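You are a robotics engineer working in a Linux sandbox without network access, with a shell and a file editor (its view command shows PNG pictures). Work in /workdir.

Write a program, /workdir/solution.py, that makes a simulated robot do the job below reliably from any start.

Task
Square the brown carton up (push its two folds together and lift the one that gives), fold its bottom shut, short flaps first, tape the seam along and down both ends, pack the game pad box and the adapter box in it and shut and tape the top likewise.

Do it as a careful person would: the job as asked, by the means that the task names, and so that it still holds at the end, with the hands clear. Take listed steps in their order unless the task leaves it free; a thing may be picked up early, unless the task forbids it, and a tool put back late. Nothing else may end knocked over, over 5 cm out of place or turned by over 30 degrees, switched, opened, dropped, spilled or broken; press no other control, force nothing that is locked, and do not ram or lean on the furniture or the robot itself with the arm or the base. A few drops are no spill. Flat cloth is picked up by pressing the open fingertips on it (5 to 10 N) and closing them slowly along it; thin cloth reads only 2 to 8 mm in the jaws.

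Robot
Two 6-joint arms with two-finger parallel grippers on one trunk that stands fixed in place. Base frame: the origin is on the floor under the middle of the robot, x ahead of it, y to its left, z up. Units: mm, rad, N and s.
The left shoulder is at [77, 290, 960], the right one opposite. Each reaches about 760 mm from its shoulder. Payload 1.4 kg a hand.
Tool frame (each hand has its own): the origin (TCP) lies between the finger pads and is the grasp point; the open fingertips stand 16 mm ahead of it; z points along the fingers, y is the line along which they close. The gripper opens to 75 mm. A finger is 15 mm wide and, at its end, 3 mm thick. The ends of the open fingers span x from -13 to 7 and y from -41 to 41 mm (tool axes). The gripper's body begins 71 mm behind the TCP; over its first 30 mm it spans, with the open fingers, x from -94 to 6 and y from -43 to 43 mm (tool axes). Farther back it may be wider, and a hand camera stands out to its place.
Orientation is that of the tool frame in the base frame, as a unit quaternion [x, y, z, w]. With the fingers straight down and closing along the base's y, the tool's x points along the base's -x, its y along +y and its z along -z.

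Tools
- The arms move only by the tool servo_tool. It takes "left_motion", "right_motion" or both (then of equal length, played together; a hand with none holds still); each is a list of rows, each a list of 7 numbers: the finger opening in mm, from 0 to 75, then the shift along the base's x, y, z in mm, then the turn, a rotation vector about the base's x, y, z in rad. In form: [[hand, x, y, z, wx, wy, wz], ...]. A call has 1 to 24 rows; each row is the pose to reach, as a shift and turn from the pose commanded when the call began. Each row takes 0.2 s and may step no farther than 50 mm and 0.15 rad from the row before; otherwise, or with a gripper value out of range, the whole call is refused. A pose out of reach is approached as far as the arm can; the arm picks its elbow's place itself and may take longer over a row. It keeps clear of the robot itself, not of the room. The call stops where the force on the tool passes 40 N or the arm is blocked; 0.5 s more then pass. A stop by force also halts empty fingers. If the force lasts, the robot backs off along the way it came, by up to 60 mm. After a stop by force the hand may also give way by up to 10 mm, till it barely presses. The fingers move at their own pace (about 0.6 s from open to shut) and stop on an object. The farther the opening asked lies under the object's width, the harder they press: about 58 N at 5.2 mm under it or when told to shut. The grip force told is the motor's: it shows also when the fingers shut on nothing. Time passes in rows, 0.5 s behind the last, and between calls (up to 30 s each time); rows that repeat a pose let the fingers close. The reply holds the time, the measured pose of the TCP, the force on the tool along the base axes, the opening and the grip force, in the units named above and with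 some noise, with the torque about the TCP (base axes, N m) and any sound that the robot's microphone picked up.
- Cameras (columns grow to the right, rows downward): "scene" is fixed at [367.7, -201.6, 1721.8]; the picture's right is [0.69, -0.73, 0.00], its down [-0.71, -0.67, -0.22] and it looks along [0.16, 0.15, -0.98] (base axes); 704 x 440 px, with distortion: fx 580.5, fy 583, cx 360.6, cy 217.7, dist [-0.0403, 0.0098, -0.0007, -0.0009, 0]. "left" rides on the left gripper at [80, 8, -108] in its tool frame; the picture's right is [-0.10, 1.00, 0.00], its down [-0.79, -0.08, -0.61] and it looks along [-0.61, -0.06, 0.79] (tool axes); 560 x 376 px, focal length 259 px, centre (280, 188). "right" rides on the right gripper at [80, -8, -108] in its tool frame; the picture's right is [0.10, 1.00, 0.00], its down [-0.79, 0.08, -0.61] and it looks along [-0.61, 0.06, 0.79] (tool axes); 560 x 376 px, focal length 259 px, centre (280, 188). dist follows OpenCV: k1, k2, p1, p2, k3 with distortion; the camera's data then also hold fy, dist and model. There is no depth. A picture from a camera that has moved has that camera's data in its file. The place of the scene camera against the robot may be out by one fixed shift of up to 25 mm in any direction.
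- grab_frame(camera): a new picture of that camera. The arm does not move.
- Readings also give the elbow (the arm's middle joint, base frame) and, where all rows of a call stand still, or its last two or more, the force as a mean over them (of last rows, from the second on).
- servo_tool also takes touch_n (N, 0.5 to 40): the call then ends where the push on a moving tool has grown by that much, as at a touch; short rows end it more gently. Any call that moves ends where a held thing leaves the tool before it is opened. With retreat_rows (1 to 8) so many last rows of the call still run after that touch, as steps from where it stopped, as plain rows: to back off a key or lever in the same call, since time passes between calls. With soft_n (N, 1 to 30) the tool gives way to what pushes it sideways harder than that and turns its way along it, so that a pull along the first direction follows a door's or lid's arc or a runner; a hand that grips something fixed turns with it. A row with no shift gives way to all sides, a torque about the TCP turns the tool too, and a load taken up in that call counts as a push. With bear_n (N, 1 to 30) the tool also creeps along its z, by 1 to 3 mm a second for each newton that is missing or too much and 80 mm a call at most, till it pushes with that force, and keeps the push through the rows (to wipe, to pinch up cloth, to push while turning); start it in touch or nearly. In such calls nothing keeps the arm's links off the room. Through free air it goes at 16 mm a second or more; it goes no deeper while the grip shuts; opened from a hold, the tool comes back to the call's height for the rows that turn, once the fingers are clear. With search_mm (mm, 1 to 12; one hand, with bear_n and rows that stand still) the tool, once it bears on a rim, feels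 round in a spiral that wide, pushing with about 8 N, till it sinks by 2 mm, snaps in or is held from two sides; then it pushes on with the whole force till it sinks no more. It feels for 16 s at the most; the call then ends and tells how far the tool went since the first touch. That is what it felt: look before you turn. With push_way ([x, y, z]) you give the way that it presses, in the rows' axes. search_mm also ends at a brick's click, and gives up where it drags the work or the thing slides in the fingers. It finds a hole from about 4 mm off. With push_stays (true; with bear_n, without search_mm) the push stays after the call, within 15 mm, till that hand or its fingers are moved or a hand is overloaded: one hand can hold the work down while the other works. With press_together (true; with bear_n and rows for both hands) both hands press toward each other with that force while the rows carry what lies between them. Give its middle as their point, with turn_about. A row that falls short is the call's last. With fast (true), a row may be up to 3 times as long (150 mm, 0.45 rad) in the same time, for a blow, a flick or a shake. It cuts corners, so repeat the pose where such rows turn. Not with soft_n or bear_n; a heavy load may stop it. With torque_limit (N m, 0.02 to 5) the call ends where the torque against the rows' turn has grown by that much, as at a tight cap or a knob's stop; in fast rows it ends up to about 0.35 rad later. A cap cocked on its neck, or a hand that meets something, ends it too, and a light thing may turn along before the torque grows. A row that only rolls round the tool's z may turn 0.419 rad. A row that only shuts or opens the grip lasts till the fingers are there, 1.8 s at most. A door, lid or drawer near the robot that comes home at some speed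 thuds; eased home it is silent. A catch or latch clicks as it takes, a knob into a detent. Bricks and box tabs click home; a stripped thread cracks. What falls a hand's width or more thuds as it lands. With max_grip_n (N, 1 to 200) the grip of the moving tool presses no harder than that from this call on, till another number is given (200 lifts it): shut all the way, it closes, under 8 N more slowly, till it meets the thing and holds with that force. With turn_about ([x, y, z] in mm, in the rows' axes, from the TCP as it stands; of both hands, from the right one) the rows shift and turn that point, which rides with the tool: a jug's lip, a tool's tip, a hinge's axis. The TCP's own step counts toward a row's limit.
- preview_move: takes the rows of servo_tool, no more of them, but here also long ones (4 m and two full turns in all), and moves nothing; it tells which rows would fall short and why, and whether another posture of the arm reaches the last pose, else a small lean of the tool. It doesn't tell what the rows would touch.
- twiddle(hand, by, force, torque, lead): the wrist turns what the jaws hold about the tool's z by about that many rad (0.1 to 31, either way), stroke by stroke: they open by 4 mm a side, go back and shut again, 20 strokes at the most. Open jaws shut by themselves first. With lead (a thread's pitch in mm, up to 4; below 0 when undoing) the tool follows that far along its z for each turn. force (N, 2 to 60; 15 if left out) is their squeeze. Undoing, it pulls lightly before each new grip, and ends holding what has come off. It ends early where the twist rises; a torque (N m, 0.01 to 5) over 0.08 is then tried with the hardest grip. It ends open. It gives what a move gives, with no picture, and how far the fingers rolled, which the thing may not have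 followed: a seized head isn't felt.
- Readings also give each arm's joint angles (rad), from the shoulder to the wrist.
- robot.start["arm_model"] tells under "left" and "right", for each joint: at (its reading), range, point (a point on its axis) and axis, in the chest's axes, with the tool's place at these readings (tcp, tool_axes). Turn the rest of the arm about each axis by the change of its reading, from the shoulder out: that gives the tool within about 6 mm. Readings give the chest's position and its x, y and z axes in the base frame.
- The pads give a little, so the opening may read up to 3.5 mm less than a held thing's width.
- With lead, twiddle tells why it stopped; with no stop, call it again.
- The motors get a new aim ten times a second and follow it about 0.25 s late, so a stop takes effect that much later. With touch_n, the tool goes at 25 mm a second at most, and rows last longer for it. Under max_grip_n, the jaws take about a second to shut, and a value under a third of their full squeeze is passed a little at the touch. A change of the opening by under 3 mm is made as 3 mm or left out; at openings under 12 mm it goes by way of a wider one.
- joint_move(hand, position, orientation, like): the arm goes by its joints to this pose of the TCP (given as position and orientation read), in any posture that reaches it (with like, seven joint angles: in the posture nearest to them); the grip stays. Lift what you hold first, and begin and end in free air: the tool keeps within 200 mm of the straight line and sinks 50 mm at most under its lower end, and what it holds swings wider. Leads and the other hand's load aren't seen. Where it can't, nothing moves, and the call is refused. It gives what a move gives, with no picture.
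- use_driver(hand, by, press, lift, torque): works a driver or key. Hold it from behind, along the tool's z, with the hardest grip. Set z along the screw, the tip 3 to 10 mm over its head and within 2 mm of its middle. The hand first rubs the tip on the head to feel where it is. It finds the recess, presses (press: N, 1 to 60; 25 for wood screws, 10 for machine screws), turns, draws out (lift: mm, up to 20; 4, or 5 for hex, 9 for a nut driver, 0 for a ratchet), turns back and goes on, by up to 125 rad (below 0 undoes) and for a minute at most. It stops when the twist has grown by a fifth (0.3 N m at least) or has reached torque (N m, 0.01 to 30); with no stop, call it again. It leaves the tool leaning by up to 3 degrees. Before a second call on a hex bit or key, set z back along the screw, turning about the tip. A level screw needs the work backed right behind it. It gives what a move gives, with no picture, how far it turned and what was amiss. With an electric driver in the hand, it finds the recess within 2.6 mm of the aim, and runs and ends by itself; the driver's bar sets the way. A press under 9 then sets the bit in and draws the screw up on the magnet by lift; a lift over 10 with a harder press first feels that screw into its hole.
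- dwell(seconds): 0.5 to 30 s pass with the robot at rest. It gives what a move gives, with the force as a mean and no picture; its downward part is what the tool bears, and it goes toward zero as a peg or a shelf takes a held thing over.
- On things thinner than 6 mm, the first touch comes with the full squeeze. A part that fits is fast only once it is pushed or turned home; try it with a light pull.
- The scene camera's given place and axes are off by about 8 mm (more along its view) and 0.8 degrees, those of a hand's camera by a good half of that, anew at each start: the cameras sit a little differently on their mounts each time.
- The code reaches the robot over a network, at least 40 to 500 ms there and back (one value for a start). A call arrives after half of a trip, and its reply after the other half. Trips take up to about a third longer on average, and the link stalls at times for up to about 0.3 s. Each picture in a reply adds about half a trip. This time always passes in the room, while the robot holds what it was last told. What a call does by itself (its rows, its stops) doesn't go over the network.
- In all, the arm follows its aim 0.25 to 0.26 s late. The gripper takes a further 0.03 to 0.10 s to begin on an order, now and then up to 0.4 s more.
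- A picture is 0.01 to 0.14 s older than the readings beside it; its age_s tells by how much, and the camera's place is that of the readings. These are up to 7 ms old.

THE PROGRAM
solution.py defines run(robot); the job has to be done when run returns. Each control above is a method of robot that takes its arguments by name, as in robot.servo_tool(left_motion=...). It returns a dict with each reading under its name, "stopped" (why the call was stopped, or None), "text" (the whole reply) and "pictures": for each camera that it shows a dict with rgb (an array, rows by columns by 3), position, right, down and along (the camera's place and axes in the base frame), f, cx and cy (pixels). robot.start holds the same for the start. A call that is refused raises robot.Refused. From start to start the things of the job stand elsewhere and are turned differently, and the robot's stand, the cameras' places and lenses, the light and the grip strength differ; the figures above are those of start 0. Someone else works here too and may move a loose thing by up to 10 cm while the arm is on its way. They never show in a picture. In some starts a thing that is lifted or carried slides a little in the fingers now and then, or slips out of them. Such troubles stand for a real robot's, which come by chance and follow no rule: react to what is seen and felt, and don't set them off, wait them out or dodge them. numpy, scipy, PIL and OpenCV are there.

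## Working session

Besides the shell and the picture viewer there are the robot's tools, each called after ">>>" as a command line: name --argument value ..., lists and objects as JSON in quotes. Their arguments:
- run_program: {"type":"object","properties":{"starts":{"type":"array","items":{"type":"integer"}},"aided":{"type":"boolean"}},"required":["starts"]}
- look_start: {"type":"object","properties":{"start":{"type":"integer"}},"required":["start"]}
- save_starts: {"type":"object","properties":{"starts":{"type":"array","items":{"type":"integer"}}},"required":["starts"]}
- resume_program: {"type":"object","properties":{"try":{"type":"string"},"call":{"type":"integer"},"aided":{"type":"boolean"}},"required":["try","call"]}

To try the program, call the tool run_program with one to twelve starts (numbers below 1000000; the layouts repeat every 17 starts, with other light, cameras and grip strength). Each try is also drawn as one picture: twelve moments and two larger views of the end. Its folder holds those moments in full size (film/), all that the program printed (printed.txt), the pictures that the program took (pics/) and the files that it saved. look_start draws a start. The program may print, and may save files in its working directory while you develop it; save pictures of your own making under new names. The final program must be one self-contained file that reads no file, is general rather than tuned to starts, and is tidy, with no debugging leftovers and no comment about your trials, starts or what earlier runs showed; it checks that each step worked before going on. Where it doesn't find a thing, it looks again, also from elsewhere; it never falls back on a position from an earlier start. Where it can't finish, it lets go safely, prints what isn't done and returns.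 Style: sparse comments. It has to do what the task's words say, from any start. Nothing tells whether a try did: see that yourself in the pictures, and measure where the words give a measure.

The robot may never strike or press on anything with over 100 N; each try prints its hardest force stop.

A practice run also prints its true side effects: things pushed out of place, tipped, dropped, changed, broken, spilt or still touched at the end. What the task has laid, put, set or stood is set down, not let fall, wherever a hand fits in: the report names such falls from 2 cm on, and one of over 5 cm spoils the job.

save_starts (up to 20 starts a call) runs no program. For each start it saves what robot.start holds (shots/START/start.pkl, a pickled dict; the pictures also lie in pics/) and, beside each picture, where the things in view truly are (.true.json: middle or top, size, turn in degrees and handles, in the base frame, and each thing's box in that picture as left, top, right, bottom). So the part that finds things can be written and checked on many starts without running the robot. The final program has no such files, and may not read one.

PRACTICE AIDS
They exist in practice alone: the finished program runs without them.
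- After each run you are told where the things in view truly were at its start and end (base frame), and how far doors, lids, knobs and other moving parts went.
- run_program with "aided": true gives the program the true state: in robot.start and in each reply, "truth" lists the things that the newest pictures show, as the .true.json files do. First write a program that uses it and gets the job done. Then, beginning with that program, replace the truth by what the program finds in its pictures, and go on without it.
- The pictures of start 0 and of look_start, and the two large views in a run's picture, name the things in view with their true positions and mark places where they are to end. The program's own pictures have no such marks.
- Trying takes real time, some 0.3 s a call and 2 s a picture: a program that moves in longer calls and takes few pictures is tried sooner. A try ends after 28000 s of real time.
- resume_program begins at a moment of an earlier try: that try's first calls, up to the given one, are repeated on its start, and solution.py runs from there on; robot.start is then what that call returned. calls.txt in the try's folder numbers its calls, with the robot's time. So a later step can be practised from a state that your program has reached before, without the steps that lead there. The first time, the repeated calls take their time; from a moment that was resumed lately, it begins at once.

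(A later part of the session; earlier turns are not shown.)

>>> run_program --starts '[122,123,124,125,126,127,128,129,130,131,133,134]' --aided true

```text
start 122: the program ran to its end; ended at 956 s after 497 calls; force stops 0; side effects: none; picture: runs/065_start122/film.png
truly, at the start (base frame, mm): brown carton middle [425.0, -120.0, 742.0], turned -74.0 degrees; game pad box middle [461.0, 101.0, 760.0], turned -97.0 degrees; brown carton inside top [383.0, -132.0, 823.0], turned -74.0 degrees; adapter box middle [456.0, 256.0, 765.0], turned -78.0 degrees; brown carton left bottom flap middle [333.0, -114.0, 748.0], turned to 0.0 degrees (shut 90.0, open 0.0); brown carton front bottom flap middle [338.0, -144.0, 742.0], turned to 0.0 degrees (shut 90.0, open 0.0); brown carton left wall middle [417.0, -91.0, 748.0], turned to 2.0 degrees (shut 90.0, open 0.0); brown carton back bottom flap middle [381.0, -298.0, 751.0], turned to 0.0 degrees (shut 90.0, open 0.0); brown carton back wall middle [468.0, -274.0, 751.0], turned to 178.0 degrees (shut 90.0, open 0.0); brown carton left top flap middle [502.0, -67.0, 748.0], turned to 0.0 degrees (shut 90.0, open 0.0); brown carton front top flap middle [513.0, -95.0, 742.0], turned to 0.0 degrees (shut 90.0, open 0.0); brown carton back top flap middle [556.0, -249.0, 751.0], turned to 0.0 degrees (shut 90.0, open 0.0); red tape gun middle [442.0, -482.0, 769.0], turned 13.0 degrees
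truly, at the end (base frame, mm): brown carton middle [490.0, -8.0, 792.0], turned -28.0 degrees; red tape gun middle [441.0, -488.0, 769.0], turned 11.0 degrees; brown carton back wall middle [418.0, -155.0, 792.0], turned to 92.2 degrees (shut 90.0, open 0.0); brown carton back top flap middle [437.0, -119.0, 843.0], turned to 90.3 degrees (shut 90.0, open 0.0); brown carton left wall middle [355.0, -29.0, 792.0], turned to 87.8 degrees (shut 90.0, open 0.0); brown carton left top flap middle [392.0, -47.0, 839.0], turned to 90.0 degrees (shut 90.0, open 0.0); brown carton front top flap middle [471.0, -44.0, 843.0], turned to 90.3 degrees (shut 90.0, open 0.0)
truly, parts that move: brown carton left bottom flap turns from 90 (shut) to 0 (open) degrees: 0 at the start, -0.1 to 152.3 on the way, 89.7 at the end; brown carton front bottom flap turns from 90 (shut) to 0 (open) degrees: 0 at the start, -2.7 to 90.4 on the way, 90 at the end; brown carton left wall turns from 90 (shut) to 0 (open) degrees: 2 at the start, 2 to 135 on the way, 87.8 at the end; brown carton back bottom flap turns from 90 (shut) to 0 (open) degrees: 0 at the start, -5.8 to 90.4 on the way, 90 at the end; brown carton back wall turns from 90 (shut) to 0 (open) degrees: 178 at the start, 45 to 178 on the way, 92.2 at the end; brown carton left top flap turns from 90 (shut) to 0 (open) degrees: 0 at the start, 0 to 106.9 on the way, 90 at the end; brown carton front top flap turns from 90 (shut) to 0 (open) degrees: 0 at the start, 0 to 90.3 on the way, 90.3 at the end; brown carton back top flap turns from 90 (shut) to 0 (open) degrees: 0 at the start, -4.5 to 90.3 on the way, 90.3 at the end

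start 123: the program ran to its end; ended at 1211 s after 496 calls; force stops 0; side effects: none; picture: runs/065_start123/film.png
truly, at the start (base frame, mm): game pad box middle [502.0, 145.0, 760.0], turned -100.0 degrees; brown carton inside top [501.0, -59.0, 823.0], turned -125.0 degrees; adapter box middle [480.0, 257.0, 765.0], turned -70.0 degrees; brown carton back bottom flap middle [371.0, -163.0, 751.0], turned to 0.0 degrees (shut 90.0, open 0.0); brown carton right bottom flap middle [356.0, -190.0, 745.0], turned to -0.0 degrees (shut 90.0, open 0.0); brown carton back wall middle [445.0, -216.0, 751.0], turned to 178.0 degrees (shut 90.0, open 0.0); brown carton back top flap middle [520.0, -268.0, 751.0], turned to 0.0 degrees (shut 90.0, open 0.0); brown carton front bottom flap middle [463.0, -32.0, 742.0], turned to 0.0 degrees (shut 90.0, open 0.0); brown carton left bottom flap middle [483.0, -10.0, 748.0], turned to 0.0 degrees (shut 90.0, open 0.0); brown carton left wall middle [555.0, -60.0, 748.0], turned to 2.0 degrees (shut 90.0, open 0.0); brown carton front top flap middle [612.0, -138.0, 742.0], turned to 0.0 degrees (shut 90.0, open 0.0); brown carton left top flap middle [626.0, -111.0, 748.0], turned to 0.0 degrees (shut 90.0, open 0.0); red tape gun middle [501.0, -538.0, 769.0], turned 14.0 degrees
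truly, at the end (base frame, mm): brown carton middle [489.0, -7.0, 792.0], turned -26.0 degrees; brown carton back wall middle [423.0, -157.0, 792.0], turned to 92.4 degrees (shut 90.0, open 0.0); brown carton back top flap middle [441.0, -120.0, 843.0], turned to 90.2 degrees (shut 90.0, open 0.0); brown carton left wall middle [355.0, -33.0, 792.0], turned to 87.6 degrees (shut 90.0, open 0.0); brown carton left top flap middle [393.0, -49.0, 839.0], turned to 90.0 degrees (shut 90.0, open 0.0); red tape gun middle [497.0, -536.0, 769.0], turned 15.0 degrees; brown carton front top flap middle [471.0, -44.0, 843.0], turned to 90.3 degrees (shut 90.0, open 0.0)
truly, parts that move: brown carton back bottom flap turns from 90 (shut) to 0 (open) degrees: 0 at the start, -6.2 to 90.4 on the way, 90 at the end; brown carton right bottom flap turns from 90 (shut) to 0 (open) degrees: -0 at the start, -0 to 152 on the way, 89.7 at the end; brown carton back wall turns from 90 (shut) to 0 (open) degrees: 178 at the start, 45 to 178 on the way, 92.4 at the end; brown carton back top flap turns from 90 (shut) to 0 (open) degrees: 0 at the start, -4.7 to 90.3 on the way, 90.2 at the end; brown carton front bottom flap turns from 90 (shut) to 0 (open) degrees: 0 at the start, -2.9 to 90.3 on the way, 90 at the end; brown carton left bottom flap turns from 90 (shut) to 0 (open) degrees: 0 at the start, 0 to 152.1 on the way, 89.7 at the end; brown carton left wall turns from 90 (shut) to 0 (open) degrees: 2 at the start, 2 to 135 on the way, 87.6 at the end; brown carton front top flap turns from 90 (shut) to 0 (open) degrees: 0 at the start, -0.6 to 90.3 on the way, 90.3 at the end

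start 124: the program ran to its end; ended at 1329 s after 749 calls; force stops 0; side effects: none; picture: runs/065_start124/film.png
truly, at the start (base frame, mm): brown carton middle [394.0, -104.0, 742.0], turned -111.0 degrees; game pad box middle [360.0, 179.0, 760.0], turned -94.0 degrees; brown carton inside top [353.0, -88.0, 823.0], turned -111.0 degrees; adapter box middle [364.0, 284.0, 765.0], turned -97.0 degrees; brown carton left bottom flap middle [324.0, -44.0, 748.0], turned to 0.0 degrees (shut 90.0, open 0.0); brown carton front bottom flap middle [309.0, -71.0, 742.0], turned to 0.0 degrees (shut 90.0, open 0.0); brown carton back bottom flap middle [251.0, -220.0, 751.0], turned to 0.0 degrees (shut 90.0, open 0.0); brown carton left wall middle [405.0, -76.0, 748.0], turned to 2.0 degrees (shut 90.0, open 0.0); brown carton back wall middle [336.0, -253.0, 751.0], turned to 178.0 degrees (shut 90.0, open 0.0); brown carton right wall middle [325.0, -281.0, 745.0], turned to 2.0 degrees (shut 90.0, open 0.0); brown carton left top flap middle [487.0, -108.0, 748.0], turned to 0.0 degrees (shut 90.0, open 0.0); brown carton front top flap middle [479.0, -137.0, 742.0], turned to 0.0 degrees (shut 90.0, open 0.0); brown carton back top flap middle [421.0, -286.0, 751.0], turned to 0.0 degrees (shut 90.0, open 0.0)
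truly, at the end (base frame, mm): brown carton middle [458.0, -163.0, 792.0], turned -143.0 degrees; game pad box middle [301.0, 92.0, 760.0], turned -91.0 degrees; brown carton inside top [409.0, -98.0, 748.0], turned -143.0 degrees; adapter box middle [364.0, 284.0, 765.0], turned -97.0 degrees; brown carton right top flap middle [316.0, -167.0, 880.0], turned to -1.3 degrees (shut 90.0, open 0.0); brown carton right wall middle [317.0, -167.0, 792.0], turned to 87.6 degrees (shut 90.0, open 0.0); brown carton back top flap middle [354.0, -35.0, 884.0], turned to -1.2 degrees (shut 90.0, open 0.0); red tape gun middle [457.0, -512.0, 769.0], turned 54.0 degrees; brown carton front top flap middle [459.0, -164.0, 884.0], turned to -1.2 degrees (shut 90.0, open 0.0); brown carton right bottom flap middle [348.0, -141.0, 746.0], turned to 90.4 degrees (shut 90.0, open 0.0); brown carton left top flap middle [495.0, -33.0, 880.0], turned to 0.8 degrees (shut 90.0, open 0.0); brown carton front bottom flap middle [434.0, -131.0, 742.0], turned to 90.2 degrees (shut 90.0, open 0.0)
truly, parts that move: brown carton left bottom flap turns from 90 (shut) to 0 (open) degrees: 0 at the start, -0.1 to 152.3 on the way, 90.7 at the end; brown carton front bottom flap turns from 90 (shut) to 0 (open) degrees: 0 at the start, -3.1 to 90.3 on the way, 90.2 at the end; brown carton back bottom flap turns from 90 (shut) to 0 (open) degrees: 0 at the start, -5 to 90.4 on the way, 90.2 at the end; brown carton left wall turns from 90 (shut) to 0 (open) degrees: 2 at the start, 2 to 135 on the way, 87.6 at the end; brown carton back wall turns from 90 (shut) to 0 (open) degrees: 178 at the start, 45 to 178 on the way, 92.4 at the end; brown carton right wall turns from 90 (shut) to 0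 (open) degrees: 2 at the start, 2 to 92.6 on the way, 87.6 at the end; brown carton left top flap turns from 90 (shut) to 0 (open) degrees: 0 at the start, 0 to 1.5 on the way, 0.8 at the end; brown carton front top flap turns from 90 (shut) to 0 (open) degrees: 0 at the start, -1.3 to 3 on the way, -1.2 at the end
Trying to survey: the adapter box is not to be found.
Trying to seal: tape is missing on the right end.
Trying to seal: the carton does not stay in its place.
Trying to pad: the game pad box does not get down to the carton's floor.
Trying to pad: the game pad box has been moved.
Trying to pad: the left hand has fallen short of its goal.
Trying to pad: the left hand has fallen short of its goal.
Trying to pad: the carton has been moved.

start 125: the program ran to its end; ended at 1060 s after 472 calls; force stops 0; side effects: none; picture: runs/065_start125/film.png
truly, at the start (base frame, mm): brown carton middle [477.0, -83.0, 742.0], turned -102.0 degrees; game pad box middle [450.0, 125.0, 760.0], turned -90.0 degrees; brown carton inside top [433.0, -74.0, 823.0], turned -102.0 degrees; adapter box middle [450.0, 220.0, 765.0], turned -90.0 degrees; brown carton left bottom flap middle [397.0, -36.0, 748.0], turned to 0.0 degrees (shut 90.0, open 0.0); red tape gun middle [460.0, -494.0, 769.0], turned 0.0 degrees; brown carton front bottom flap middle [388.0, -64.0, 742.0], turned to 0.0 degrees (shut 90.0, open 0.0); brown carton left wall middle [483.0, -53.0, 748.0], turned to 2.0 degrees (shut 90.0, open 0.0); brown carton right bottom flap middle [353.0, -251.0, 745.0], turned to -0.0 degrees (shut 90.0, open 0.0); brown carton back bottom flap middle [355.0, -221.0, 751.0], turned to 0.0 degrees (shut 90.0, open 0.0); brown carton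 back wall middle [445.0, -239.0, 751.0], turned to 178.0 degrees (shut 90.0, open 0.0); brown carton left top flap middle [569.0, -71.0, 748.0], turned to 0.0 degrees (shut 90.0, open 0.0); brown carton right top flap middle [525.0, -286.0, 745.0], turned to -0.0 degrees (shut 90.0, open 0.0); brown carton front top flap middle [566.0, -101.0, 742.0], turned to 0.0 degrees (shut 90.0, open 0.0); brown carton back top flap middle [534.0, -258.0, 751.0], turned to 0.0 degrees (shut 90.0, open 0.0)
truly, at the end (base frame, mm): brown carton middle [470.0, 1.0, 792.0], turned -27.0 degrees; red tape gun middle [458.0, -497.0, 769.0], turned 0.0 degrees; brown carton back wall middle [403.0, -149.0, 792.0], turned to 92.4 degrees (shut 90.0, open 0.0); brown carton back top flap middle [421.0, -112.0, 843.0], turned to 90.3 degrees (shut 90.0, open 0.0); brown carton left wall middle [336.0, -24.0, 792.0], turned to 87.6 degrees (shut 90.0, open 0.0); brown carton left top flap middle [373.0, -41.0, 839.0], turned to 90.0 degrees (shut 90.0, open 0.0); brown carton front top flap middle [452.0, -36.0, 843.0], turned to 90.3 degrees (shut 90.0, open 0.0)
truly, parts that move: brown carton left bottom flap turns from 90 (shut) to 0 (open) degrees: 0 at the start, -0.1 to 151.8 on the way, 89.7 at the end; brown carton front bottom flap turns from 90 (shut) to 0 (open) degrees: 0 at the start, -2.7 to 90.3 on the way, 90 at the end; brown carton left wall turns from 90 (shut) to 0 (open) degrees: 2 at the start, 2 to 135 on the way, 87.6 at the end; brown carton right bottom flap turns from 90 (shut) to 0 (open) degrees: -0 at the start, -0 to 151.9 on the way, 89.7 at the end; brown carton back bottom flap turns from 90 (shut) to 0 (open) degrees: 0 at the start, -6.6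 to 90.4 on the way, 90 at the end; brown carton back wall turns from 90 (shut) to 0 (open) degrees: 178 at the start, 45 to 178 on the way, 92.4 at the end; brown carton left top flap turns from 90 (shut) to 0 (open) degrees: 0 at the start, 0 to 112 on the way, 90 at the end; brown carton right top flap turns from 90 (shut) to 0 (open) degrees: -0 at the start, -0 to 151.6 on the way, 91.7 at the end

start 126: the program ran to its end; ended at 1063 s after 475 calls; force stops 0; side effects: none; picture: runs/065_start126/film.png
truly, at the start (base frame, mm): brown carton middle [472.0, -162.0, 742.0], turned -74.0 degrees; game pad box middle [472.0, 99.0, 760.0], turned -86.0 degrees; brown carton inside top [429.0, -174.0, 823.0], turned -74.0 degrees; adapter box middle [536.0, 241.0, 765.0], turned -113.0 degrees; brown carton left bottom flap middle [380.0, -157.0, 748.0], turned to 0.0 degrees (shut 90.0, open 0.0); brown carton front bottom flap middle [384.0, -187.0, 742.0], turned to 0.0 degrees (shut 90.0, open 0.0); brown carton left wall middle [464.0, -133.0, 748.0], turned to 2.0 degrees (shut 90.0, open 0.0); brown carton back bottom flap middle [427.0, -341.0, 751.0], turned to 0.0 degrees (shut 90.0, open 0.0); brown carton left top flap middle [548.0, -110.0, 748.0], turned to 0.0 degrees (shut 90.0, open 0.0); brown carton front top flap middle [560.0, -138.0, 742.0], turned to 0.0 degrees (shut 90.0, open 0.0); brown carton back wall middle [515.0, -316.0, 751.0], turned to 178.0 degrees (shut 90.0, open 0.0); brown carton back top flap middle [603.0, -292.0, 751.0], turned to 0.0 degrees (shut 90.0, open 0.0)
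truly, at the end (base frame, mm): brown carton middle [485.0, -10.0, 792.0], turned -28.0 degrees; brown carton back wall middle [414.0, -157.0, 792.0], turned to 92.4 degrees (shut 90.0, open 0.0); red tape gun middle [477.0, -519.0, 769.0], turned 10.0 degrees; brown carton left wall middle [351.0, -32.0, 792.0], turned to 87.6 degrees (shut 90.0, open 0.0); brown carton back top flap middle [433.0, -121.0, 843.0], turned to 90.2 degrees (shut 90.0, open 0.0); brown carton left top flap middle [387.0, -49.0, 839.0], turned to 90.0 degrees (shut 90.0, open 0.0); brown carton front top flap middle [466.0, -46.0, 843.0], turned to 90.3 degrees (shut 90.0, open 0.0)
truly, parts that move: brown carton left bottom flap turns from 90 (shut) to 0 (open) degrees: 0 at the start, -0.1 to 152.2 on the way, 89.7 at the end; brown carton front bottom flap turns from 90 (shut) to 0 (open) degrees: 0 at the start, -3.1 to 90.4 on the way, 90 at the end; brown carton left wall turns from 90 (shut) to 0 (open) degrees: 2 at the start, 2 to 135 on the way, 87.6 at the end; brown carton back bottom flap turns from 90 (shut) to 0 (open) degrees: 0 at the start, -6.5 to 90.4 on the way, 90 at the end; brown carton left top flap turns from 90 (shut) to 0 (open) degrees: 0 at the start, 0 to 106.8 on the way, 90 at the end; brown carton front top flap turns from 90 (shut) to 0 (open) degrees: 0 at the start, -0.1 to 90.3 on the way, 90.3 at the end; brown carton back wall turns from 90 (shut) to 0 (open) degrees: 178 at the start, 45 to 178 on the way, 92.4 at the end; brown carton back top flap turns from 90 (shut) to 0 (open) degrees: 0 at the start, -4.6 to 90.3 on the way, 90.2 at the end

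start 127: the program ran to its end; ended at 1117 s after 480 calls; force stops 0; side effects: none; picture: runs/065_start127/film.png
truly, at the start (base frame, mm): brown carton middle [405.0, -14.0, 742.0], turned -104.0 degrees; game pad box middle [450.0, 175.0, 760.0], turned -90.0 degrees; brown carton inside top [362.0, -3.0, 823.0], turned -104.0 degrees; adapter box middle [449.0, 257.0, 765.0], turned -82.0 degrees; brown carton front bottom flap middle [317.0, 8.0, 742.0], turned to 0.0 degrees (shut 90.0, open 0.0); brown carton left bottom flap middle [328.0, 37.0, 748.0], turned to 0.0 degrees (shut 90.0, open 0.0); brown carton back bottom flap middle [278.0, -147.0, 751.0], turned to 0.0 degrees (shut 90.0, open 0.0); brown carton left wall middle [413.0, 15.0, 748.0], turned to 2.0 degrees (shut 90.0, open 0.0); brown carton back wall middle [367.0, -169.0, 751.0], turned to 178.0 degrees (shut 90.0, open 0.0); brown carton left top flap middle [497.0, -6.0, 748.0], turned to 0.0 degrees (shut 90.0, open 0.0); brown carton front top flap middle [494.0, -36.0, 742.0], turned to 0.0 degrees (shut 90.0, open 0.0); brown carton back top flap middle [455.0, -191.0, 751.0], turned to 0.0 degrees (shut 90.0, open 0.0)
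truly, at the end (base frame, mm): brown carton middle [465.0, -6.0, 792.0], turned -27.0 degrees; red tape gun middle [440.0, -446.0, 769.0], turned 7.0 degrees; brown carton back wall middle [396.0, -155.0, 792.0], turned to 92.4 degrees (shut 90.0, open 0.0); brown carton back top flap middle [414.0, -118.0, 843.0], turned to 90.2 degrees (shut 90.0, open 0.0); brown carton left wall middle [331.0, -29.0, 792.0], turned to 87.6 degrees (shut 90.0, open 0.0); brown carton left top flap middle [367.0, -47.0, 839.0], turned to 90.0 degrees (shut 90.0, open 0.0); brown carton front top flap middle [446.0, -42.0, 843.0], turned to 90.3 degrees (shut 90.0, open 0.0); brown carton right top flap middle [493.0, -114.0, 838.0], turned to 92.0 degrees (shut 90.0, open 0.0); brown carton left bottom flap middle [367.0, -47.0, 745.0], turned to 89.7 degrees (shut 90.0, open 0.0)
truly, parts that move: brown carton front bottom flap turns from 90 (shut) to 0 (open) degrees: 0 at the start, -2.8 to 90.3 on the way, 90 at the end; brown carton left bottom flap turns from 90 (shut) to 0 (open) degrees: 0 at the start, -0.1 to 152 on the way, 89.7 at the end; brown carton back bottom flap turns from 90 (shut) to 0 (open) degrees: 0 at the start, -5.6 to 90.4 on the way, 90 at the end; brown carton left wall turns from 90 (shut) to 0 (open) degrees: 2 at the start, 2 to 135 on the way, 87.6 at the end; brown carton back wall turns from 90 (shut) to 0 (open) degrees: 178 at the start, 45 to 178 on the way, 92.4 at the end; brown carton left top flap turns from 90 (shut) to 0 (open) degrees: 0 at the start, 0 to 107.1 on the way, 90 at the end; brown carton front top flap turns from 90 (shut) to 0 (open) degrees: 0 at the start, 0 to 90.3 on the way, 90.3 at the end; brown carton back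 top flap turns from 90 (shut) to 0 (open) degrees: 0 at the start, -4 to 90.3 on the way, 90.2 at the end

start 128: the program ran to its end; ended at 948 s after 473 calls; force stops 0; side effects: none; picture: runs/065_start128/film.png
truly, at the start (base frame, mm): brown carton middle [410.0, -25.0, 742.0], turned -99.0 degrees; game pad box middle [435.0, 152.0, 760.0], turned -93.0 degrees; brown carton inside top [366.0, -18.0, 823.0], turned -99.0 degrees; adapter box middle [466.0, 243.0, 765.0], turned -80.0 degrees; brown carton back bottom flap middle [294.0, -168.0, 751.0], turned to 0.0 degrees (shut 90.0, open 0.0); brown carton back wall middle [384.0, -183.0, 751.0], turned to 178.0 degrees (shut 90.0, open 0.0); brown carton front bottom flap middle [320.0, -10.0, 742.0], turned to 0.0 degrees (shut 90.0, open 0.0); brown carton left bottom flap middle [329.0, 19.0, 748.0], turned to 0.0 degrees (shut 90.0, open 0.0); brown carton left wall middle [415.0, 5.0, 748.0], turned to 2.0 degrees (shut 90.0, open 0.0); brown carton back top flap middle [474.0, -197.0, 751.0], turned to 0.0 degrees (shut 90.0, open 0.0); brown carton front top flap middle [500.0, -40.0, 742.0], turned to 0.0 degrees (shut 90.0, open 0.0); brown carton left top flap middle [501.0, -9.0, 748.0], turned to 0.0 degrees (shut 90.0, open 0.0)
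truly, at the end (base frame, mm): brown carton middle [472.0, -11.0, 792.0], turned -28.0 degrees; red tape gun middle [450.0, -519.0, 769.0], turned 8.0 degrees; brown carton back wall middle [401.0, -159.0, 792.0], turned to 92.4 degrees (shut 90.0, open 0.0); brown carton back top flap middle [421.0, -123.0, 843.0], turned to 90.3 degrees (shut 90.0, open 0.0); brown carton left wall middle [338.0, -33.0, 792.0], turned to 87.6 degrees (shut 90.0, open 0.0); brown carton left top flap middle [375.0, -51.0, 839.0], turned to 90.0 degrees (shut 90.0, open 0.0); brown carton front top flap middle [453.0, -47.0, 843.0], turned to 90.3 degrees (shut 90.0, open 0.0)
truly, parts that move: brown carton back bottom flap turns from 90 (shut) to 0 (open) degrees: 0 at the start, -6.8 to 90.3 on the way, 90 at the end; brown carton back wall turns from 90 (shut) to 0 (open) degrees: 178 at the start, 45 to 178 on the way, 92.4 at the end; brown carton front bottom flap turns from 90 (shut) to 0 (open) degrees: 0 at the start, -2.7 to 90.3 on the way, 90 at the end; brown carton left bottom flap turns from 90 (shut) to 0 (open) degrees: 0 at the start, -0.1 to 151.7 on the way, 89.7 at the end; brown carton left wall turns from 90 (shut) to 0 (open) degrees: 2 at the start, 2 to 135 on the way, 87.6 at the end; brown carton back top flap turns from 90 (shut) to 0 (open) degrees: 0 at the start, -4.6 to 90.3 on the way, 90.3 at the end; brown carton front top flap turns from 90 (shut) to 0 (open) degrees: 0 at the start, 0 to 90.3 on the way, 90.3 at the end; brown carton left top flap turns from 90 (shut) to 0 (open) degrees: 0 at the start, 0 to 109 on the way, 90 at the end

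start 129: the program ran to its end; ended at 1020 s after 485 calls; force stops 0; side effects: none; picture: runs/065_start129/film.png
truly, at the start (base frame, mm): brown carton middle [428.0, -19.0, 742.0], turned -100.0 degrees; game pad box middle [473.0, 203.0, 760.0], turned -90.0 degrees; brown carton inside top [384.0, -12.0, 823.0], turned -100.0 degrees; adapter box middle [413.0, 302.0, 765.0], turned -92.0 degrees; brown carton back bottom flap middle [311.0, -162.0, 751.0], turned to 0.0 degrees (shut 90.0, open 0.0); brown carton front bottom flap middle [338.0, -4.0, 742.0], turned to 0.0 degrees (shut 90.0, open 0.0); brown carton back wall middle [401.0, -177.0, 751.0], turned to 178.0 degrees (shut 90.0, open 0.0); brown carton left bottom flap middle [347.0, 25.0, 748.0], turned to 0.0 degrees (shut 90.0, open 0.0); brown carton left wall middle [433.0, 10.0, 748.0], turned to 2.0 degrees (shut 90.0, open 0.0); brown carton back top flap middle [491.0, -192.0, 751.0], turned to 0.0 degrees (shut 90.0, open 0.0); brown carton front top flap middle [518.0, -35.0, 742.0], turned to 0.0 degrees (shut 90.0, open 0.0); brown carton left top flap middle [519.0, -4.0, 748.0], turned to 0.0 degrees (shut 90.0, open 0.0); red tape gun middle [421.0, -470.0, 769.0], turned 0.0 degrees
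truly, at the end (base frame, mm): brown carton middle [468.0, -10.0, 792.0], turned -28.0 degrees; red tape gun middle [418.0, -469.0, 769.0], turned 0.0 degrees; brown carton back wall middle [398.0, -158.0, 792.0], turned to 92.4 degrees (shut 90.0, open 0.0); brown carton back top flap middle [417.0, -122.0, 843.0], turned to 90.2 degrees (shut 90.0, open 0.0); brown carton left wall middle [334.0, -33.0, 792.0], turned to 87.6 degrees (shut 90.0, open 0.0); brown carton left top flap middle [370.0, -50.0, 839.0], turned to 90.0 degrees (shut 90.0, open 0.0); brown carton front top flap middle [449.0, -46.0, 843.0], turned to 90.3 degrees (shut 90.0, open 0.0); brown carton back bottom flap middle [417.0, -122.0, 742.0], turned to 90.0 degrees (shut 90.0, open 0.0); brown carton right top flap middle [495.0, -119.0, 838.0], turned to 92.1 degrees (shut 90.0, open 0.0)
truly, parts that move: brown carton back bottom flap turns from 90 (shut) to 0 (open) degrees: 0 at the start, -6.1 to 90.4 on the way, 90 at the end; brown carton front bottom flap turns from 90 (shut) to 0 (open) degrees: 0 at the start, -2.5 to 90.3 on the way, 90 at the end; brown carton back wall turns from 90 (shut) to 0 (open) degrees: 178 at the start, 45 to 178 on the way, 92.4 at the end; brown carton left bottom flap turns from 90 (shut) to 0 (open) degrees: 0 at the start, -0.1 to 152.1 on the way, 89.7 at the end; brown carton left wall turns from 90 (shut) to 0 (open) degrees: 2 at the start, 2 to 135 on the way, 87.6 at the end; brown carton back top flap turns from 90 (shut) to 0 (open) degrees: 0 at the start, -4.4 to 90.3 on the way, 90.2 at the end; brown carton front top flap turns from 90 (shut) to 0 (open) degrees: 0 at the start, 0 to 90.3 on the way, 90.3 at the end; brown carton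 left top flap turns from 90 (shut) to 0 (open) degrees: 0 at the start, 0 to 110.7 on the way, 90 at the end

start 130: the program ran to its end; ended at 1040 s after 514 calls; force stops 0; side effects: none; picture: runs/065_start130/film.png
truly, at the start (base frame, mm): brown carton middle [440.0, -67.0, 742.0], turned -92.0 degrees; game pad box middle [469.0, 110.0, 760.0], turned -77.0 degrees; brown carton inside top [396.0, -66.0, 823.0], turned -92.0 degrees; adapter box middle [440.0, 219.0, 765.0], turned -79.0 degrees; brown carton left bottom flap middle [354.0, -34.0, 748.0], turned to 0.0 degrees (shut 90.0, open 0.0); brown carton front bottom flap middle [349.0, -64.0, 742.0], turned to 0.0 degrees (shut 90.0, open 0.0); brown carton back bottom flap middle [344.0, -224.0, 751.0], turned to 0.0 degrees (shut 90.0, open 0.0); brown carton back wall middle [435.0, -227.0, 751.0], turned to 178.0 degrees (shut 90.0, open 0.0); brown carton left wall middle [441.0, -37.0, 748.0], turned to 2.0 degrees (shut 90.0, open 0.0); brown carton left top flap middle [528.0, -40.0, 748.0], turned to 0.0 degrees (shut 90.0, open 0.0); brown carton front top flap middle [531.0, -70.0, 742.0], turned to 0.0 degrees (shut 90.0, open 0.0); brown carton back top flap middle [527.0, -230.0, 751.0], turned to 0.0 degrees (shut 90.0, open 0.0)
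truly, at the end (base frame, mm): brown carton middle [482.0, 0.0, 792.0], turned -27.0 degrees; red tape gun middle [434.0, -519.0, 769.0], turned -20.0 degrees; brown carton back wall middle [413.0, -149.0, 792.0], turned to 92.4 degrees (shut 90.0, open 0.0); brown carton left wall middle [348.0, -24.0, 792.0], turned to 87.6 degrees (shut 90.0, open 0.0); brown carton back top flap middle [432.0, -113.0, 843.0], turned to 90.2 degrees (shut 90.0, open 0.0); brown carton left top flap middle [385.0, -41.0, 839.0], turned to 90.0 degrees (shut 90.0, open 0.0); brown carton front top flap middle [463.0, -37.0, 843.0], turned to 90.3 degrees (shut 90.0, open 0.0)
truly, parts that move: brown carton left bottom flap turns from 90 (shut) to 0 (open) degrees: 0 at the start, -0.1 to 151.8 on the way, 89.7 at the end; brown carton front bottom flap turns from 90 (shut) to 0 (open) degrees: 0 at the start, -2.6 to 90.3 on the way, 90 at the end; brown carton back bottom flap turns from 90 (shut) to 0 (open) degrees: 0 at the start, -5.4 to 90.3 on the way, 90 at the end; brown carton back wall turns from 90 (shut) to 0 (open) degrees: 178 at the start, 45 to 178 on the way, 92.4 at the end; brown carton left wall turns from 90 (shut) to 0 (open) degrees: 2 at the start, 2 to 135 on the way, 87.6 at the end; brown carton left top flap turns from 90 (shut) to 0 (open) degrees: 0 at the start, 0 to 109.8 on the way, 90 at the end; brown carton front top flap turns from 90 (shut) to 0 (open) degrees: 0 at the start, 0 to 90.3 on the way, 90.3 at the end; brown carton back top flap turns from 90 (shut) to 0 (open) degrees: 0 at the start, -4.2 to 90.3 on the way, 90.2 at the end
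Trying to seal: tape is missing on the seam.

start 131: the program ran to its end; ended at 1010 s after 497 calls; force stops 0; side effects: none; picture: runs/065_start131/film.png
truly, at the start (base frame, mm): brown carton middle [410.0, -13.0, 742.0], turned -101.0 degrees; game pad box middle [417.0, 156.0, 760.0], turned -94.0 degrees; brown carton inside top [366.0, -5.0, 823.0], turned -101.0 degrees; adapter box middle [393.0, 308.0, 765.0], turned -97.0 degrees; brown carton back bottom flap middle [290.0, -153.0, 751.0], turned to 0.0 degrees (shut 90.0, open 0.0); brown carton back wall middle [380.0, -170.0, 751.0], turned to 178.0 degrees (shut 90.0, open 0.0); brown carton front bottom flap middle [320.0, 4.0, 742.0], turned to 0.0 degrees (shut 90.0, open 0.0); brown carton left bottom flap middle [329.0, 33.0, 748.0], turned to 0.0 degrees (shut 90.0, open 0.0); brown carton left wall middle [415.0, 16.0, 748.0], turned to 2.0 degrees (shut 90.0, open 0.0); brown carton back top flap middle [470.0, -187.0, 751.0], turned to 0.0 degrees (shut 90.0, open 0.0); brown carton front top flap middle [500.0, -30.0, 742.0], turned to 0.0 degrees (shut 90.0, open 0.0); brown carton left top flap middle [501.0, 0.0, 748.0], turned to 0.0 degrees (shut 90.0, open 0.0); red tape gun middle [383.0, -457.0, 769.0], turned 15.0 degrees; leaflet middle [740.0, -121.0, 873.0], turned -86.0 degrees
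truly, at the end (base frame, mm): brown carton middle [461.0, -8.0, 792.0], turned -28.0 degrees; red tape gun middle [390.0, -462.0, 769.0], turned 15.0 degrees; brown carton back wall middle [391.0, -156.0, 792.0], turned to 92.4 degrees (shut 90.0, open 0.0); brown carton back top flap middle [410.0, -120.0, 843.0], turned to 90.2 degrees (shut 90.0, open 0.0); brown carton left wall middle [327.0, -30.0, 792.0], turned to 87.6 degrees (shut 90.0, open 0.0); brown carton left top flap middle [364.0, -47.0, 839.0], turned to 90.0 degrees (shut 90.0, open 0.0); brown carton front top flap middle [442.0, -44.0, 843.0], turned to 90.3 degrees (shut 90.0, open 0.0); brown carton right top flap middle [488.0, -116.0, 838.0], turned to 92.2 degrees (shut 90.0, open 0.0); brown carton left bottom flap middle [364.0, -47.0, 745.0], turned to 89.7 degrees (shut 90.0, open 0.0)
truly, parts that move: brown carton back bottom flap turns from 90 (shut) to 0 (open) degrees: 0 at the start, -5.6 to 90.4 on the way, 90 at the end; brown carton back wall turns from 90 (shut) to 0 (open) degrees: 178 at the start, 45 to 178 on the way, 92.4 at the end; brown carton front bottom flap turns from 90 (shut) to 0 (open) degrees: 0 at the start, -2.5 to 90.3 on the way, 90 at the end; brown carton left bottom flap turns from 90 (shut) to 0 (open) degrees: 0 at the start, -0.1 to 152 on the way, 89.7 at the end; brown carton left wall turns from 90 (shut) to 0 (open) degrees: 2 at the start, 2 to 135 on the way, 87.6 at the end; brown carton back top flap turns from 90 (shut) to 0 (open) degrees: 0 at the start, -3.9 to 90.3 on the way, 90.2 at the end; brown carton front top flap turns from 90 (shut) to 0 (open) degrees: 0 at the start, 0 to 90.3 on the way, 90.3 at the end; brown carton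 left top flap turns from 90 (shut) to 0 (open) degrees: 0 at the start, 0 to 109.7 on the way, 90 at the end

start 133: the program ran to its end; ended at 1081 s after 550 calls; force stops 0; side effects: none; picture: runs/065_start133/film.png
truly, at the start (base frame, mm): brown carton middle [440.0, -85.0, 742.0], turned -90.0 degrees; game pad box middle [450.0, 125.0, 760.0], turned -90.0 degrees; brown carton inside top [395.0, -85.0, 823.0], turned -90.0 degrees; adapter box middle [450.0, 220.0, 765.0], turned -90.0 degrees; brown carton front bottom flap middle [349.0, -85.0, 742.0], turned to 0.0 degrees (shut 90.0, open 0.0); brown carton left bottom flap middle [353.0, -55.0, 748.0], turned to 0.0 degrees (shut 90.0, open 0.0); brown carton back bottom flap middle [349.0, -245.0, 751.0], turned to 0.0 degrees (shut 90.0, open 0.0); brown carton left wall middle [440.0, -55.0, 748.0], turned to 2.0 degrees (shut 90.0, open 0.0); brown carton back wall middle [440.0, -245.0, 751.0], turned to 178.0 degrees (shut 90.0, open 0.0); brown carton left top flap middle [527.0, -55.0, 748.0], turned to 0.0 degrees (shut 90.0, open 0.0); brown carton front top flap middle [531.0, -85.0, 742.0], turned to 0.0 degrees (shut 90.0, open 0.0); brown carton back top flap middle [531.0, -245.0, 751.0], turned to 0.0 degrees (shut 90.0, open 0.0)
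truly, at the end (base frame, mm): brown carton middle [499.0, -11.0, 792.0], turned -27.0 degrees; red tape gun middle [457.0, -496.0, 769.0], turned 0.0 degrees; brown carton back wall middle [430.0, -160.0, 792.0], turned to 92.4 degrees (shut 90.0, open 0.0); brown carton back top flap middle [448.0, -124.0, 843.0], turned to 90.2 degrees (shut 90.0, open 0.0); brown carton left wall middle [365.0, -35.0, 792.0], turned to 87.6 degrees (shut 90.0, open 0.0); brown carton left top flap middle [402.0, -52.0, 839.0], turned to 90.0 degrees (shut 90.0, open 0.0)
truly, parts that move: brown carton front bottom flap turns from 90 (shut) to 0 (open) degrees: 0 at the start, -2.9 to 90.4 on the way, 90 at the end; brown carton left bottom flap turns from 90 (shut) to 0 (open) degrees: 0 at the start, -0.1 to 152.3 on the way, 89.7 at the end; brown carton back bottom flap turns from 90 (shut) to 0 (open) degrees: 0 at the start, -6.7 to 90.4 on the way, 90 at the end; brown carton left wall turns from 90 (shut) to 0 (open) degrees: 2 at the start, 2 to 135 on the way, 87.6 at the end; brown carton back wall turns from 90 (shut) to 0 (open) degrees: 178 at the start, 45 to 178 on the way, 92.4 at the end; brown carton left top flap turns from 90 (shut) to 0 (open) degrees: 0 at the start, 0 to 108.4 on the way, 90 at the end; brown carton front top flap turns from 90 (shut) to 0 (open) degrees: 0 at the start, 0 to 90.3 on the way, 90.3 at the end; brown carton back top flap turns from 90 (shut) to 0 (open) degrees: 0 at the start, -4.3 to 90.3 on the way, 90.2 at the end
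Trying to seal2: the move was stopped (stopped in row 5 (right hand): the held thing left the tool; the commanded pose is now the measured one).

start 134: the program ran to its end; ended at 1110 s after 467 calls; force stops 0; side effects: none; picture: runs/065_start134/film.png
truly, at the start (base frame, mm): brown carton middle [440.0, -85.0, 742.0], turned -90.0 degrees; game pad box middle [450.0, 125.0, 760.0], turned -90.0 degrees; brown carton inside top [395.0, -85.0, 823.0], turned -90.0 degrees; adapter box middle [450.0, 220.0, 765.0], turned -90.0 degrees; brown carton back bottom flap middle [349.0, -245.0, 751.0], turned to 0.0 degrees (shut 90.0, open 0.0); brown carton back wall middle [440.0, -245.0, 751.0], turned to 178.0 degrees (shut 90.0, open 0.0); brown carton front bottom flap middle [349.0, -85.0, 742.0], turned to 0.0 degrees (shut 90.0, open 0.0); brown carton left bottom flap middle [353.0, -55.0, 748.0], turned to 0.0 degrees (shut 90.0, open 0.0); brown carton left wall middle [440.0, -55.0, 748.0], turned to 2.0 degrees (shut 90.0, open 0.0); brown carton back top flap middle [531.0, -245.0, 751.0], turned to 0.0 degrees (shut 90.0, open 0.0); brown carton front top flap middle [531.0, -85.0, 742.0], turned to 0.0 degrees (shut 90.0, open 0.0); brown carton left top flap middle [527.0, -55.0, 748.0], turned to 0.0 degrees (shut 90.0, open 0.0); red tape gun middle [460.0, -495.0, 769.0], turned 0.0 degrees
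truly, at the end (base frame, mm): brown carton middle [479.0, -7.0, 792.0], turned -27.0 degrees; brown carton back wall middle [412.0, -156.0, 792.0], turned to 92.4 degrees (shut 90.0, open 0.0); red tape gun middle [468.0, -503.0, 769.0], turned 1.0 degrees; brown carton back top flap middle [430.0, -119.0, 843.0], turned to 90.2 degrees (shut 90.0, open 0.0); brown carton left wall middle [345.0, -31.0, 792.0], turned to 87.6 degrees (shut 90.0, open 0.0); brown carton left top flap middle [383.0, -48.0, 839.0], turned to 90.0 degrees (shut 90.0, open 0.0); brown carton front top flap middle [461.0, -43.0, 843.0], turned to 90.3 degrees (shut 90.0, open 0.0)
truly, parts that move: brown carton back bottom flap turns from 90 (shut) to 0 (open) degrees: 0 at the start, -5.9 to 90.4 on the way, 90 at the end; brown carton back wall turns from 90 (shut) to 0 (open) degrees: 178 at the start, 45 to 178 on the way, 92.4 at the end; brown carton front bottom flap turns from 90 (shut) to 0 (open) degrees: 0 at the start, -2.9 to 90.3 on the way, 90 at the end; brown carton left bottom flap turns from 90 (shut) to 0 (open) degrees: 0 at the start, -0.1 to 152.3 on the way, 89.7 at the end; brown carton left wall turns from 90 (shut) to 0 (open) degrees: 2 at the start, 2 to 135 on the way, 87.6 at the end; brown carton back top flap turns from 90 (shut) to 0 (open) degrees: 0 at the start, -4.8 to 90.3 on the way, 90.2 at the end; brown carton front top flap turns from 90 (shut) to 0 (open) degrees: 0 at the start, 0 to 90.3 on the way, 90.3 at the end; brown carton left top flap turns from 90 (shut) to 0 (open) degrees: 0 at the start, 0 to 109.2 on the way, 90 at the end
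```

```bash
cd /workdir && cat T; ./T 65 2>&1 | cut -c1-220 | head -40; grep -E "FAILED|PRINT|^== |TEXT.*(reach|stopp|lean|thud)|REACH|  down|lift|inside|confirm" runs/065_start124/log.txt | cut -c1-210
```

```text
#!/bin/bash
# T RUN [START]: compact taping log
for d in /workdir/runs/$(printf %03d $1)_*${2}; do echo "## $(basename $d)"; grep -E "^@" $d/log.txt | grep -v -E "^@(${X:-ready|off|away}) " | sed -e 's/^@//' $([ -z "$LL" ] && echo '-e s/.L.\[[^]]*\].[0-9.]*//') -e "s/'rip'/r/g; s/'snap'/SNAP/g; s/, //g; s/\.[0-9]*//g; s/  */ /g; s/\[ /[/g; s/ \]/]/g; s/ \[\]//" | tr '\n' '|' | sed 's/|touch/\ntouch/g'; echo; done
## 065_start122
-95,40 [0 -94 41] [0 -0 -0] 0 |sight [0 -0 5] [123 45]|-143,-46 [-0 -143 -46] [-0 -0 0] 0 |-125,-46 [-1 -127 -45] [-0 7 -0] 1 |-125,-12 [-2 -119 -16] [-0 6 0] 2 |-119,16 [4 -113 18] [-0 -0 0] 2 |-104,14 [0 -100 12] [-0 -
## 065_start123
-95,40 [-1 -94 39] [0 -0 -0] 0 |sight [3 1 -0] [130 47]|-95,40 [0 -93 46] [0 -0 -1] 0 |sight [0 0 -1] [127 42]|-143,-46 [-0 -142 -48] [-0 0 0] 0 |-125,-46 [-3 -126 -41] [1 6 -2] 1 |-125,-12 [-4 -116 -17] [0 6 0] 2 |-119,
## 065_start124
-95,40 [-1 -93 36] [-0 -0 0] 0 |sight [1 -1 9] [88 53]|-95,40 [-0 -92 39] [-0 -0 -0] 0 |sight [0 -2 8] [77 51]|-143,-46 [-1 -140 -50] [-0 -0 0] 0 |-125,-46 [-1 -132 -39] [0 7 -1] 0 |-125,-12 [-5 -118 -20] [0 6 0] 2 |-119
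## 065_start125
-95,40 [2 -95 40] [-0 0 0] 0 |sight [0 -0 4] [129 45]|-143,-46 [0 -141 -46] [0 -0 -0] 0 |-125,-46 [-4 -123 -44] [1 6 -1] 1 |-125,-12 [-3 -122 -15] [0 6 0] 2 |-119,16 [5 -113 18] [-0 0 0] 2 |-104,14 [1 -99 14] [-0 -0 -2] 
## 065_start126
-95,40 [1 -94 39] [-0 -0 0] 0 |sight [0 -1 6] [123 47]|-143,-46 [-0 -141 -46] [0 -0 -0] 0 |-125,-46 [0 -127 -40] [0 6 -1] 1 |-125,-12 [-1 -116 -14] [0 6 -0] 2 |-119,16 [5 -113 19] [-0 -0 0] 2 |-104,14 [3 -101 12] [-1 0 -
## 065_start127
-95,40 [1 -90 37] [-0 -0 0] 0 |sight [1 -0 7] [120 51]|-143,-46 [-1 -138 -51] [-0 0 0] 0 |-125,-46 [-2 -125 -43] [0 7 -1] 1 |-125,-12 [-3 -118 -15] [0 6 0] 2 |-119,16 [4 -110 14] [-0 0 0] 2 |-104,14 [1 -98 13] [-0 -0 -2]
## 065_start128
-95,40 [0 -93 39] [-0 -0 0] 0 |sight [1 -0 6] [125 43]|-143,-46 [-0 -140 -46] [0 -0 -0] 0 |-125,-46 [-3 -130 -42] [0 7 -1] 1 |-125,-12 [-1 -118 -16] [-0 6 0] 2 |-119,16 [4 -113 18] [-0 -0 -0] 2 |-104,14 [-0 -99 12] [-0 -
## 065_start129
-95,40 [-0 -89 36] [-0 -0 0] 0 |sight [8 2 1] [127 57]|-95,40 [-0 -90 41] [0 -0 -0] 0 |sight [0 2 0] [133 56]|-143,-46 [-2 -135 -49] [-0 -0 0] 0 |-125,-46 [-7 -129 -44] [0 7 -1] 1 |-125,-12 [-8 -118 -20] [0 6 0] 2 |-119,
## 065_start130
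-95,40 [0 -94 39] [-0 -0 0] 0 |sight [0 -1 4] [117 47]|-143,-46 [-0 -141 -48] [-0 -0 0] 0 |-125,-46 [-4 -127 -44] [0 7 -1] 1 |-125,-12 [-3 -119 -17] [-0 6 0] 2 |-119,16 [2 -112 16] [-0 0 0] 2 |-104,14 [-0 -97 13] [-0 -0 
## 065_start131
-95,40 [-1 -90 38] [0 -0 -0] 0 |sight [0 1 6] [122 49]|-143,-46 [-1 -138 -48] [0 -0 -0] 0 |-125,-46 [-6 -127 -45] [1 7 -1] 1 |-125,-12 [-5 -118 -20] [0 6 0] 2 |-119,16 [2 -109 15] [0 -0 -0] 2 |-104,14 [0 -97 13] [0 -0 -2
## 065_start133
-95,40 [2 -91 36] [-0 0 0] 0 |sight [1 -0 2] [125 48]|-143,-46 [-1 -143 -47] [0 -0 0] 0 |-125,-46 [-2 -129 -43] [0 7 -1] 1 |-125,-12 [-1 -118 -18] [-0 6 1] 2 |-119,16 [4 -113 16] [-0 0 0] 2 |-104,14 [1 -98 12] [-0 -0 -2]
## 065_start134
-95,40 [0 -93 40] [0 -0 -0] 0 |sight [1 1 6] [122 45]|-143,-46 [-0 -141 -48] [-0 -0 0] 0 |-125,-46 [-3 -127 -44] [0 7 -1] 1 |-125,-12 [-1 -119 -17] [-0 6 0] 2 |-119,16 [4 -112 16] [-0 0 0] 2 |-104,14 [0 -99 11] [-0 -0 -1
== survey call 0 t 0
PRINT 78 Trying to survey: the adapter box is not to be found.
FAILED call 78 find:raise Failed(f"the {thing.name} is not t < survey:self.find(thing, hand, reach=(200, 170, 
== square call 154 t 229
   confirm carton 0.04
== stand call 188 t 320
== short call 209 t 368
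   confirm carton 0.0
== seal call 259 t 469
   confirm tape gun 0.03
   lift tape gun [ 1.5 -1.4  0.6]
   confirm tape gun 0.04
   lift tape gun [ 1.7 -2.4  6.1]
PRINT 422 Trying to seal: tape is missing on the right end.
FAILED call 422 seal:require(bare is None, f"tape is missing 
PRINT 493 Trying to seal: the carton does not stay in its place.
FAILED call 493 approach:raise Failed(f"the {thing.name} does not < hold_shut:job.approach(carton, lambda: {"left": st < seal:hold_shut(job)
== turn call 533 t 980
   confirm carton 0.03
== pad call 562 t 1053
   confirm game pad box 0.12
   lift game pad box [0.9 1.2 1.1]
  down [ 12.4  -7.7 -21.8] 55.2
PRINT 590 Trying to pad: the game pad box does not get down to the carton's floor.
FAILED call 590 put_in:require(arms.miss(left=inside(lane, 4, 0 < pack:put_in(job, box, lane) < pack_game_pad:pack(job, job.boxes[0], 42)
   confirm game pad box 1.0
PRINT 629 Trying to pad: the game pad box has been moved.
FAILED call 629 confirm:require(bare < thing.STRAY + 0.1, f"the  < lift:self.confirm(thing, hand) < put_in:job.lift("left", box, plan[1], 70) < pack:put_in(job, box, lane) < pack_game_pad:pack(job, job.boxes[0]
   TEXT 658 1190.9 ['left hand out of reach, : row 7 (row 7: the arm would meet the other arm; short by 20.0 mm and 0.0 rad)']
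PRINT 658 Trying to pad: the left hand has fallen short of its goal.
FAILED call 658 play:require(self[h].astray < 15, f"the {h} h < travel:self.play({h: evenly(links_for(h, way)[1 < travel:self.arms.travel(self.blocks(), grip, ** < approach:self.travel(grip, **poses) < put_in:j
   TEXT 691 1242.4 ['left hand out of reach, : row 7 (row 7: the arm would meet the other arm; short by 15.0 mm and 0.0 rad)']
PRINT 691 Trying to pad: the left hand has fallen short of its goal.
FAILED call 691 play:require(self[h].astray < 15, f"the {h} h < travel:self.play({h: evenly(links_for(h, way)[1 < travel:self.arms.travel(self.blocks(), grip, ** < approach:self.travel(grip, **poses) < put_in:j
   confirm game pad box 0.04
   lift game pad box [ 4.7 -4.2  3.1]
   TEXT 721 1285.8 ['the left forearm leant on something, up to 4 N']
PRINT 733 Trying to pad: the carton has been moved.
FAILED call 733 approach:require(thing is not self.carton or thin < put_in:job.approach(carton, lambda: {"left": in < pack:put_in(job, box, lane) < pack_game_pad:pack(job, job.boxes[0], 42)
```

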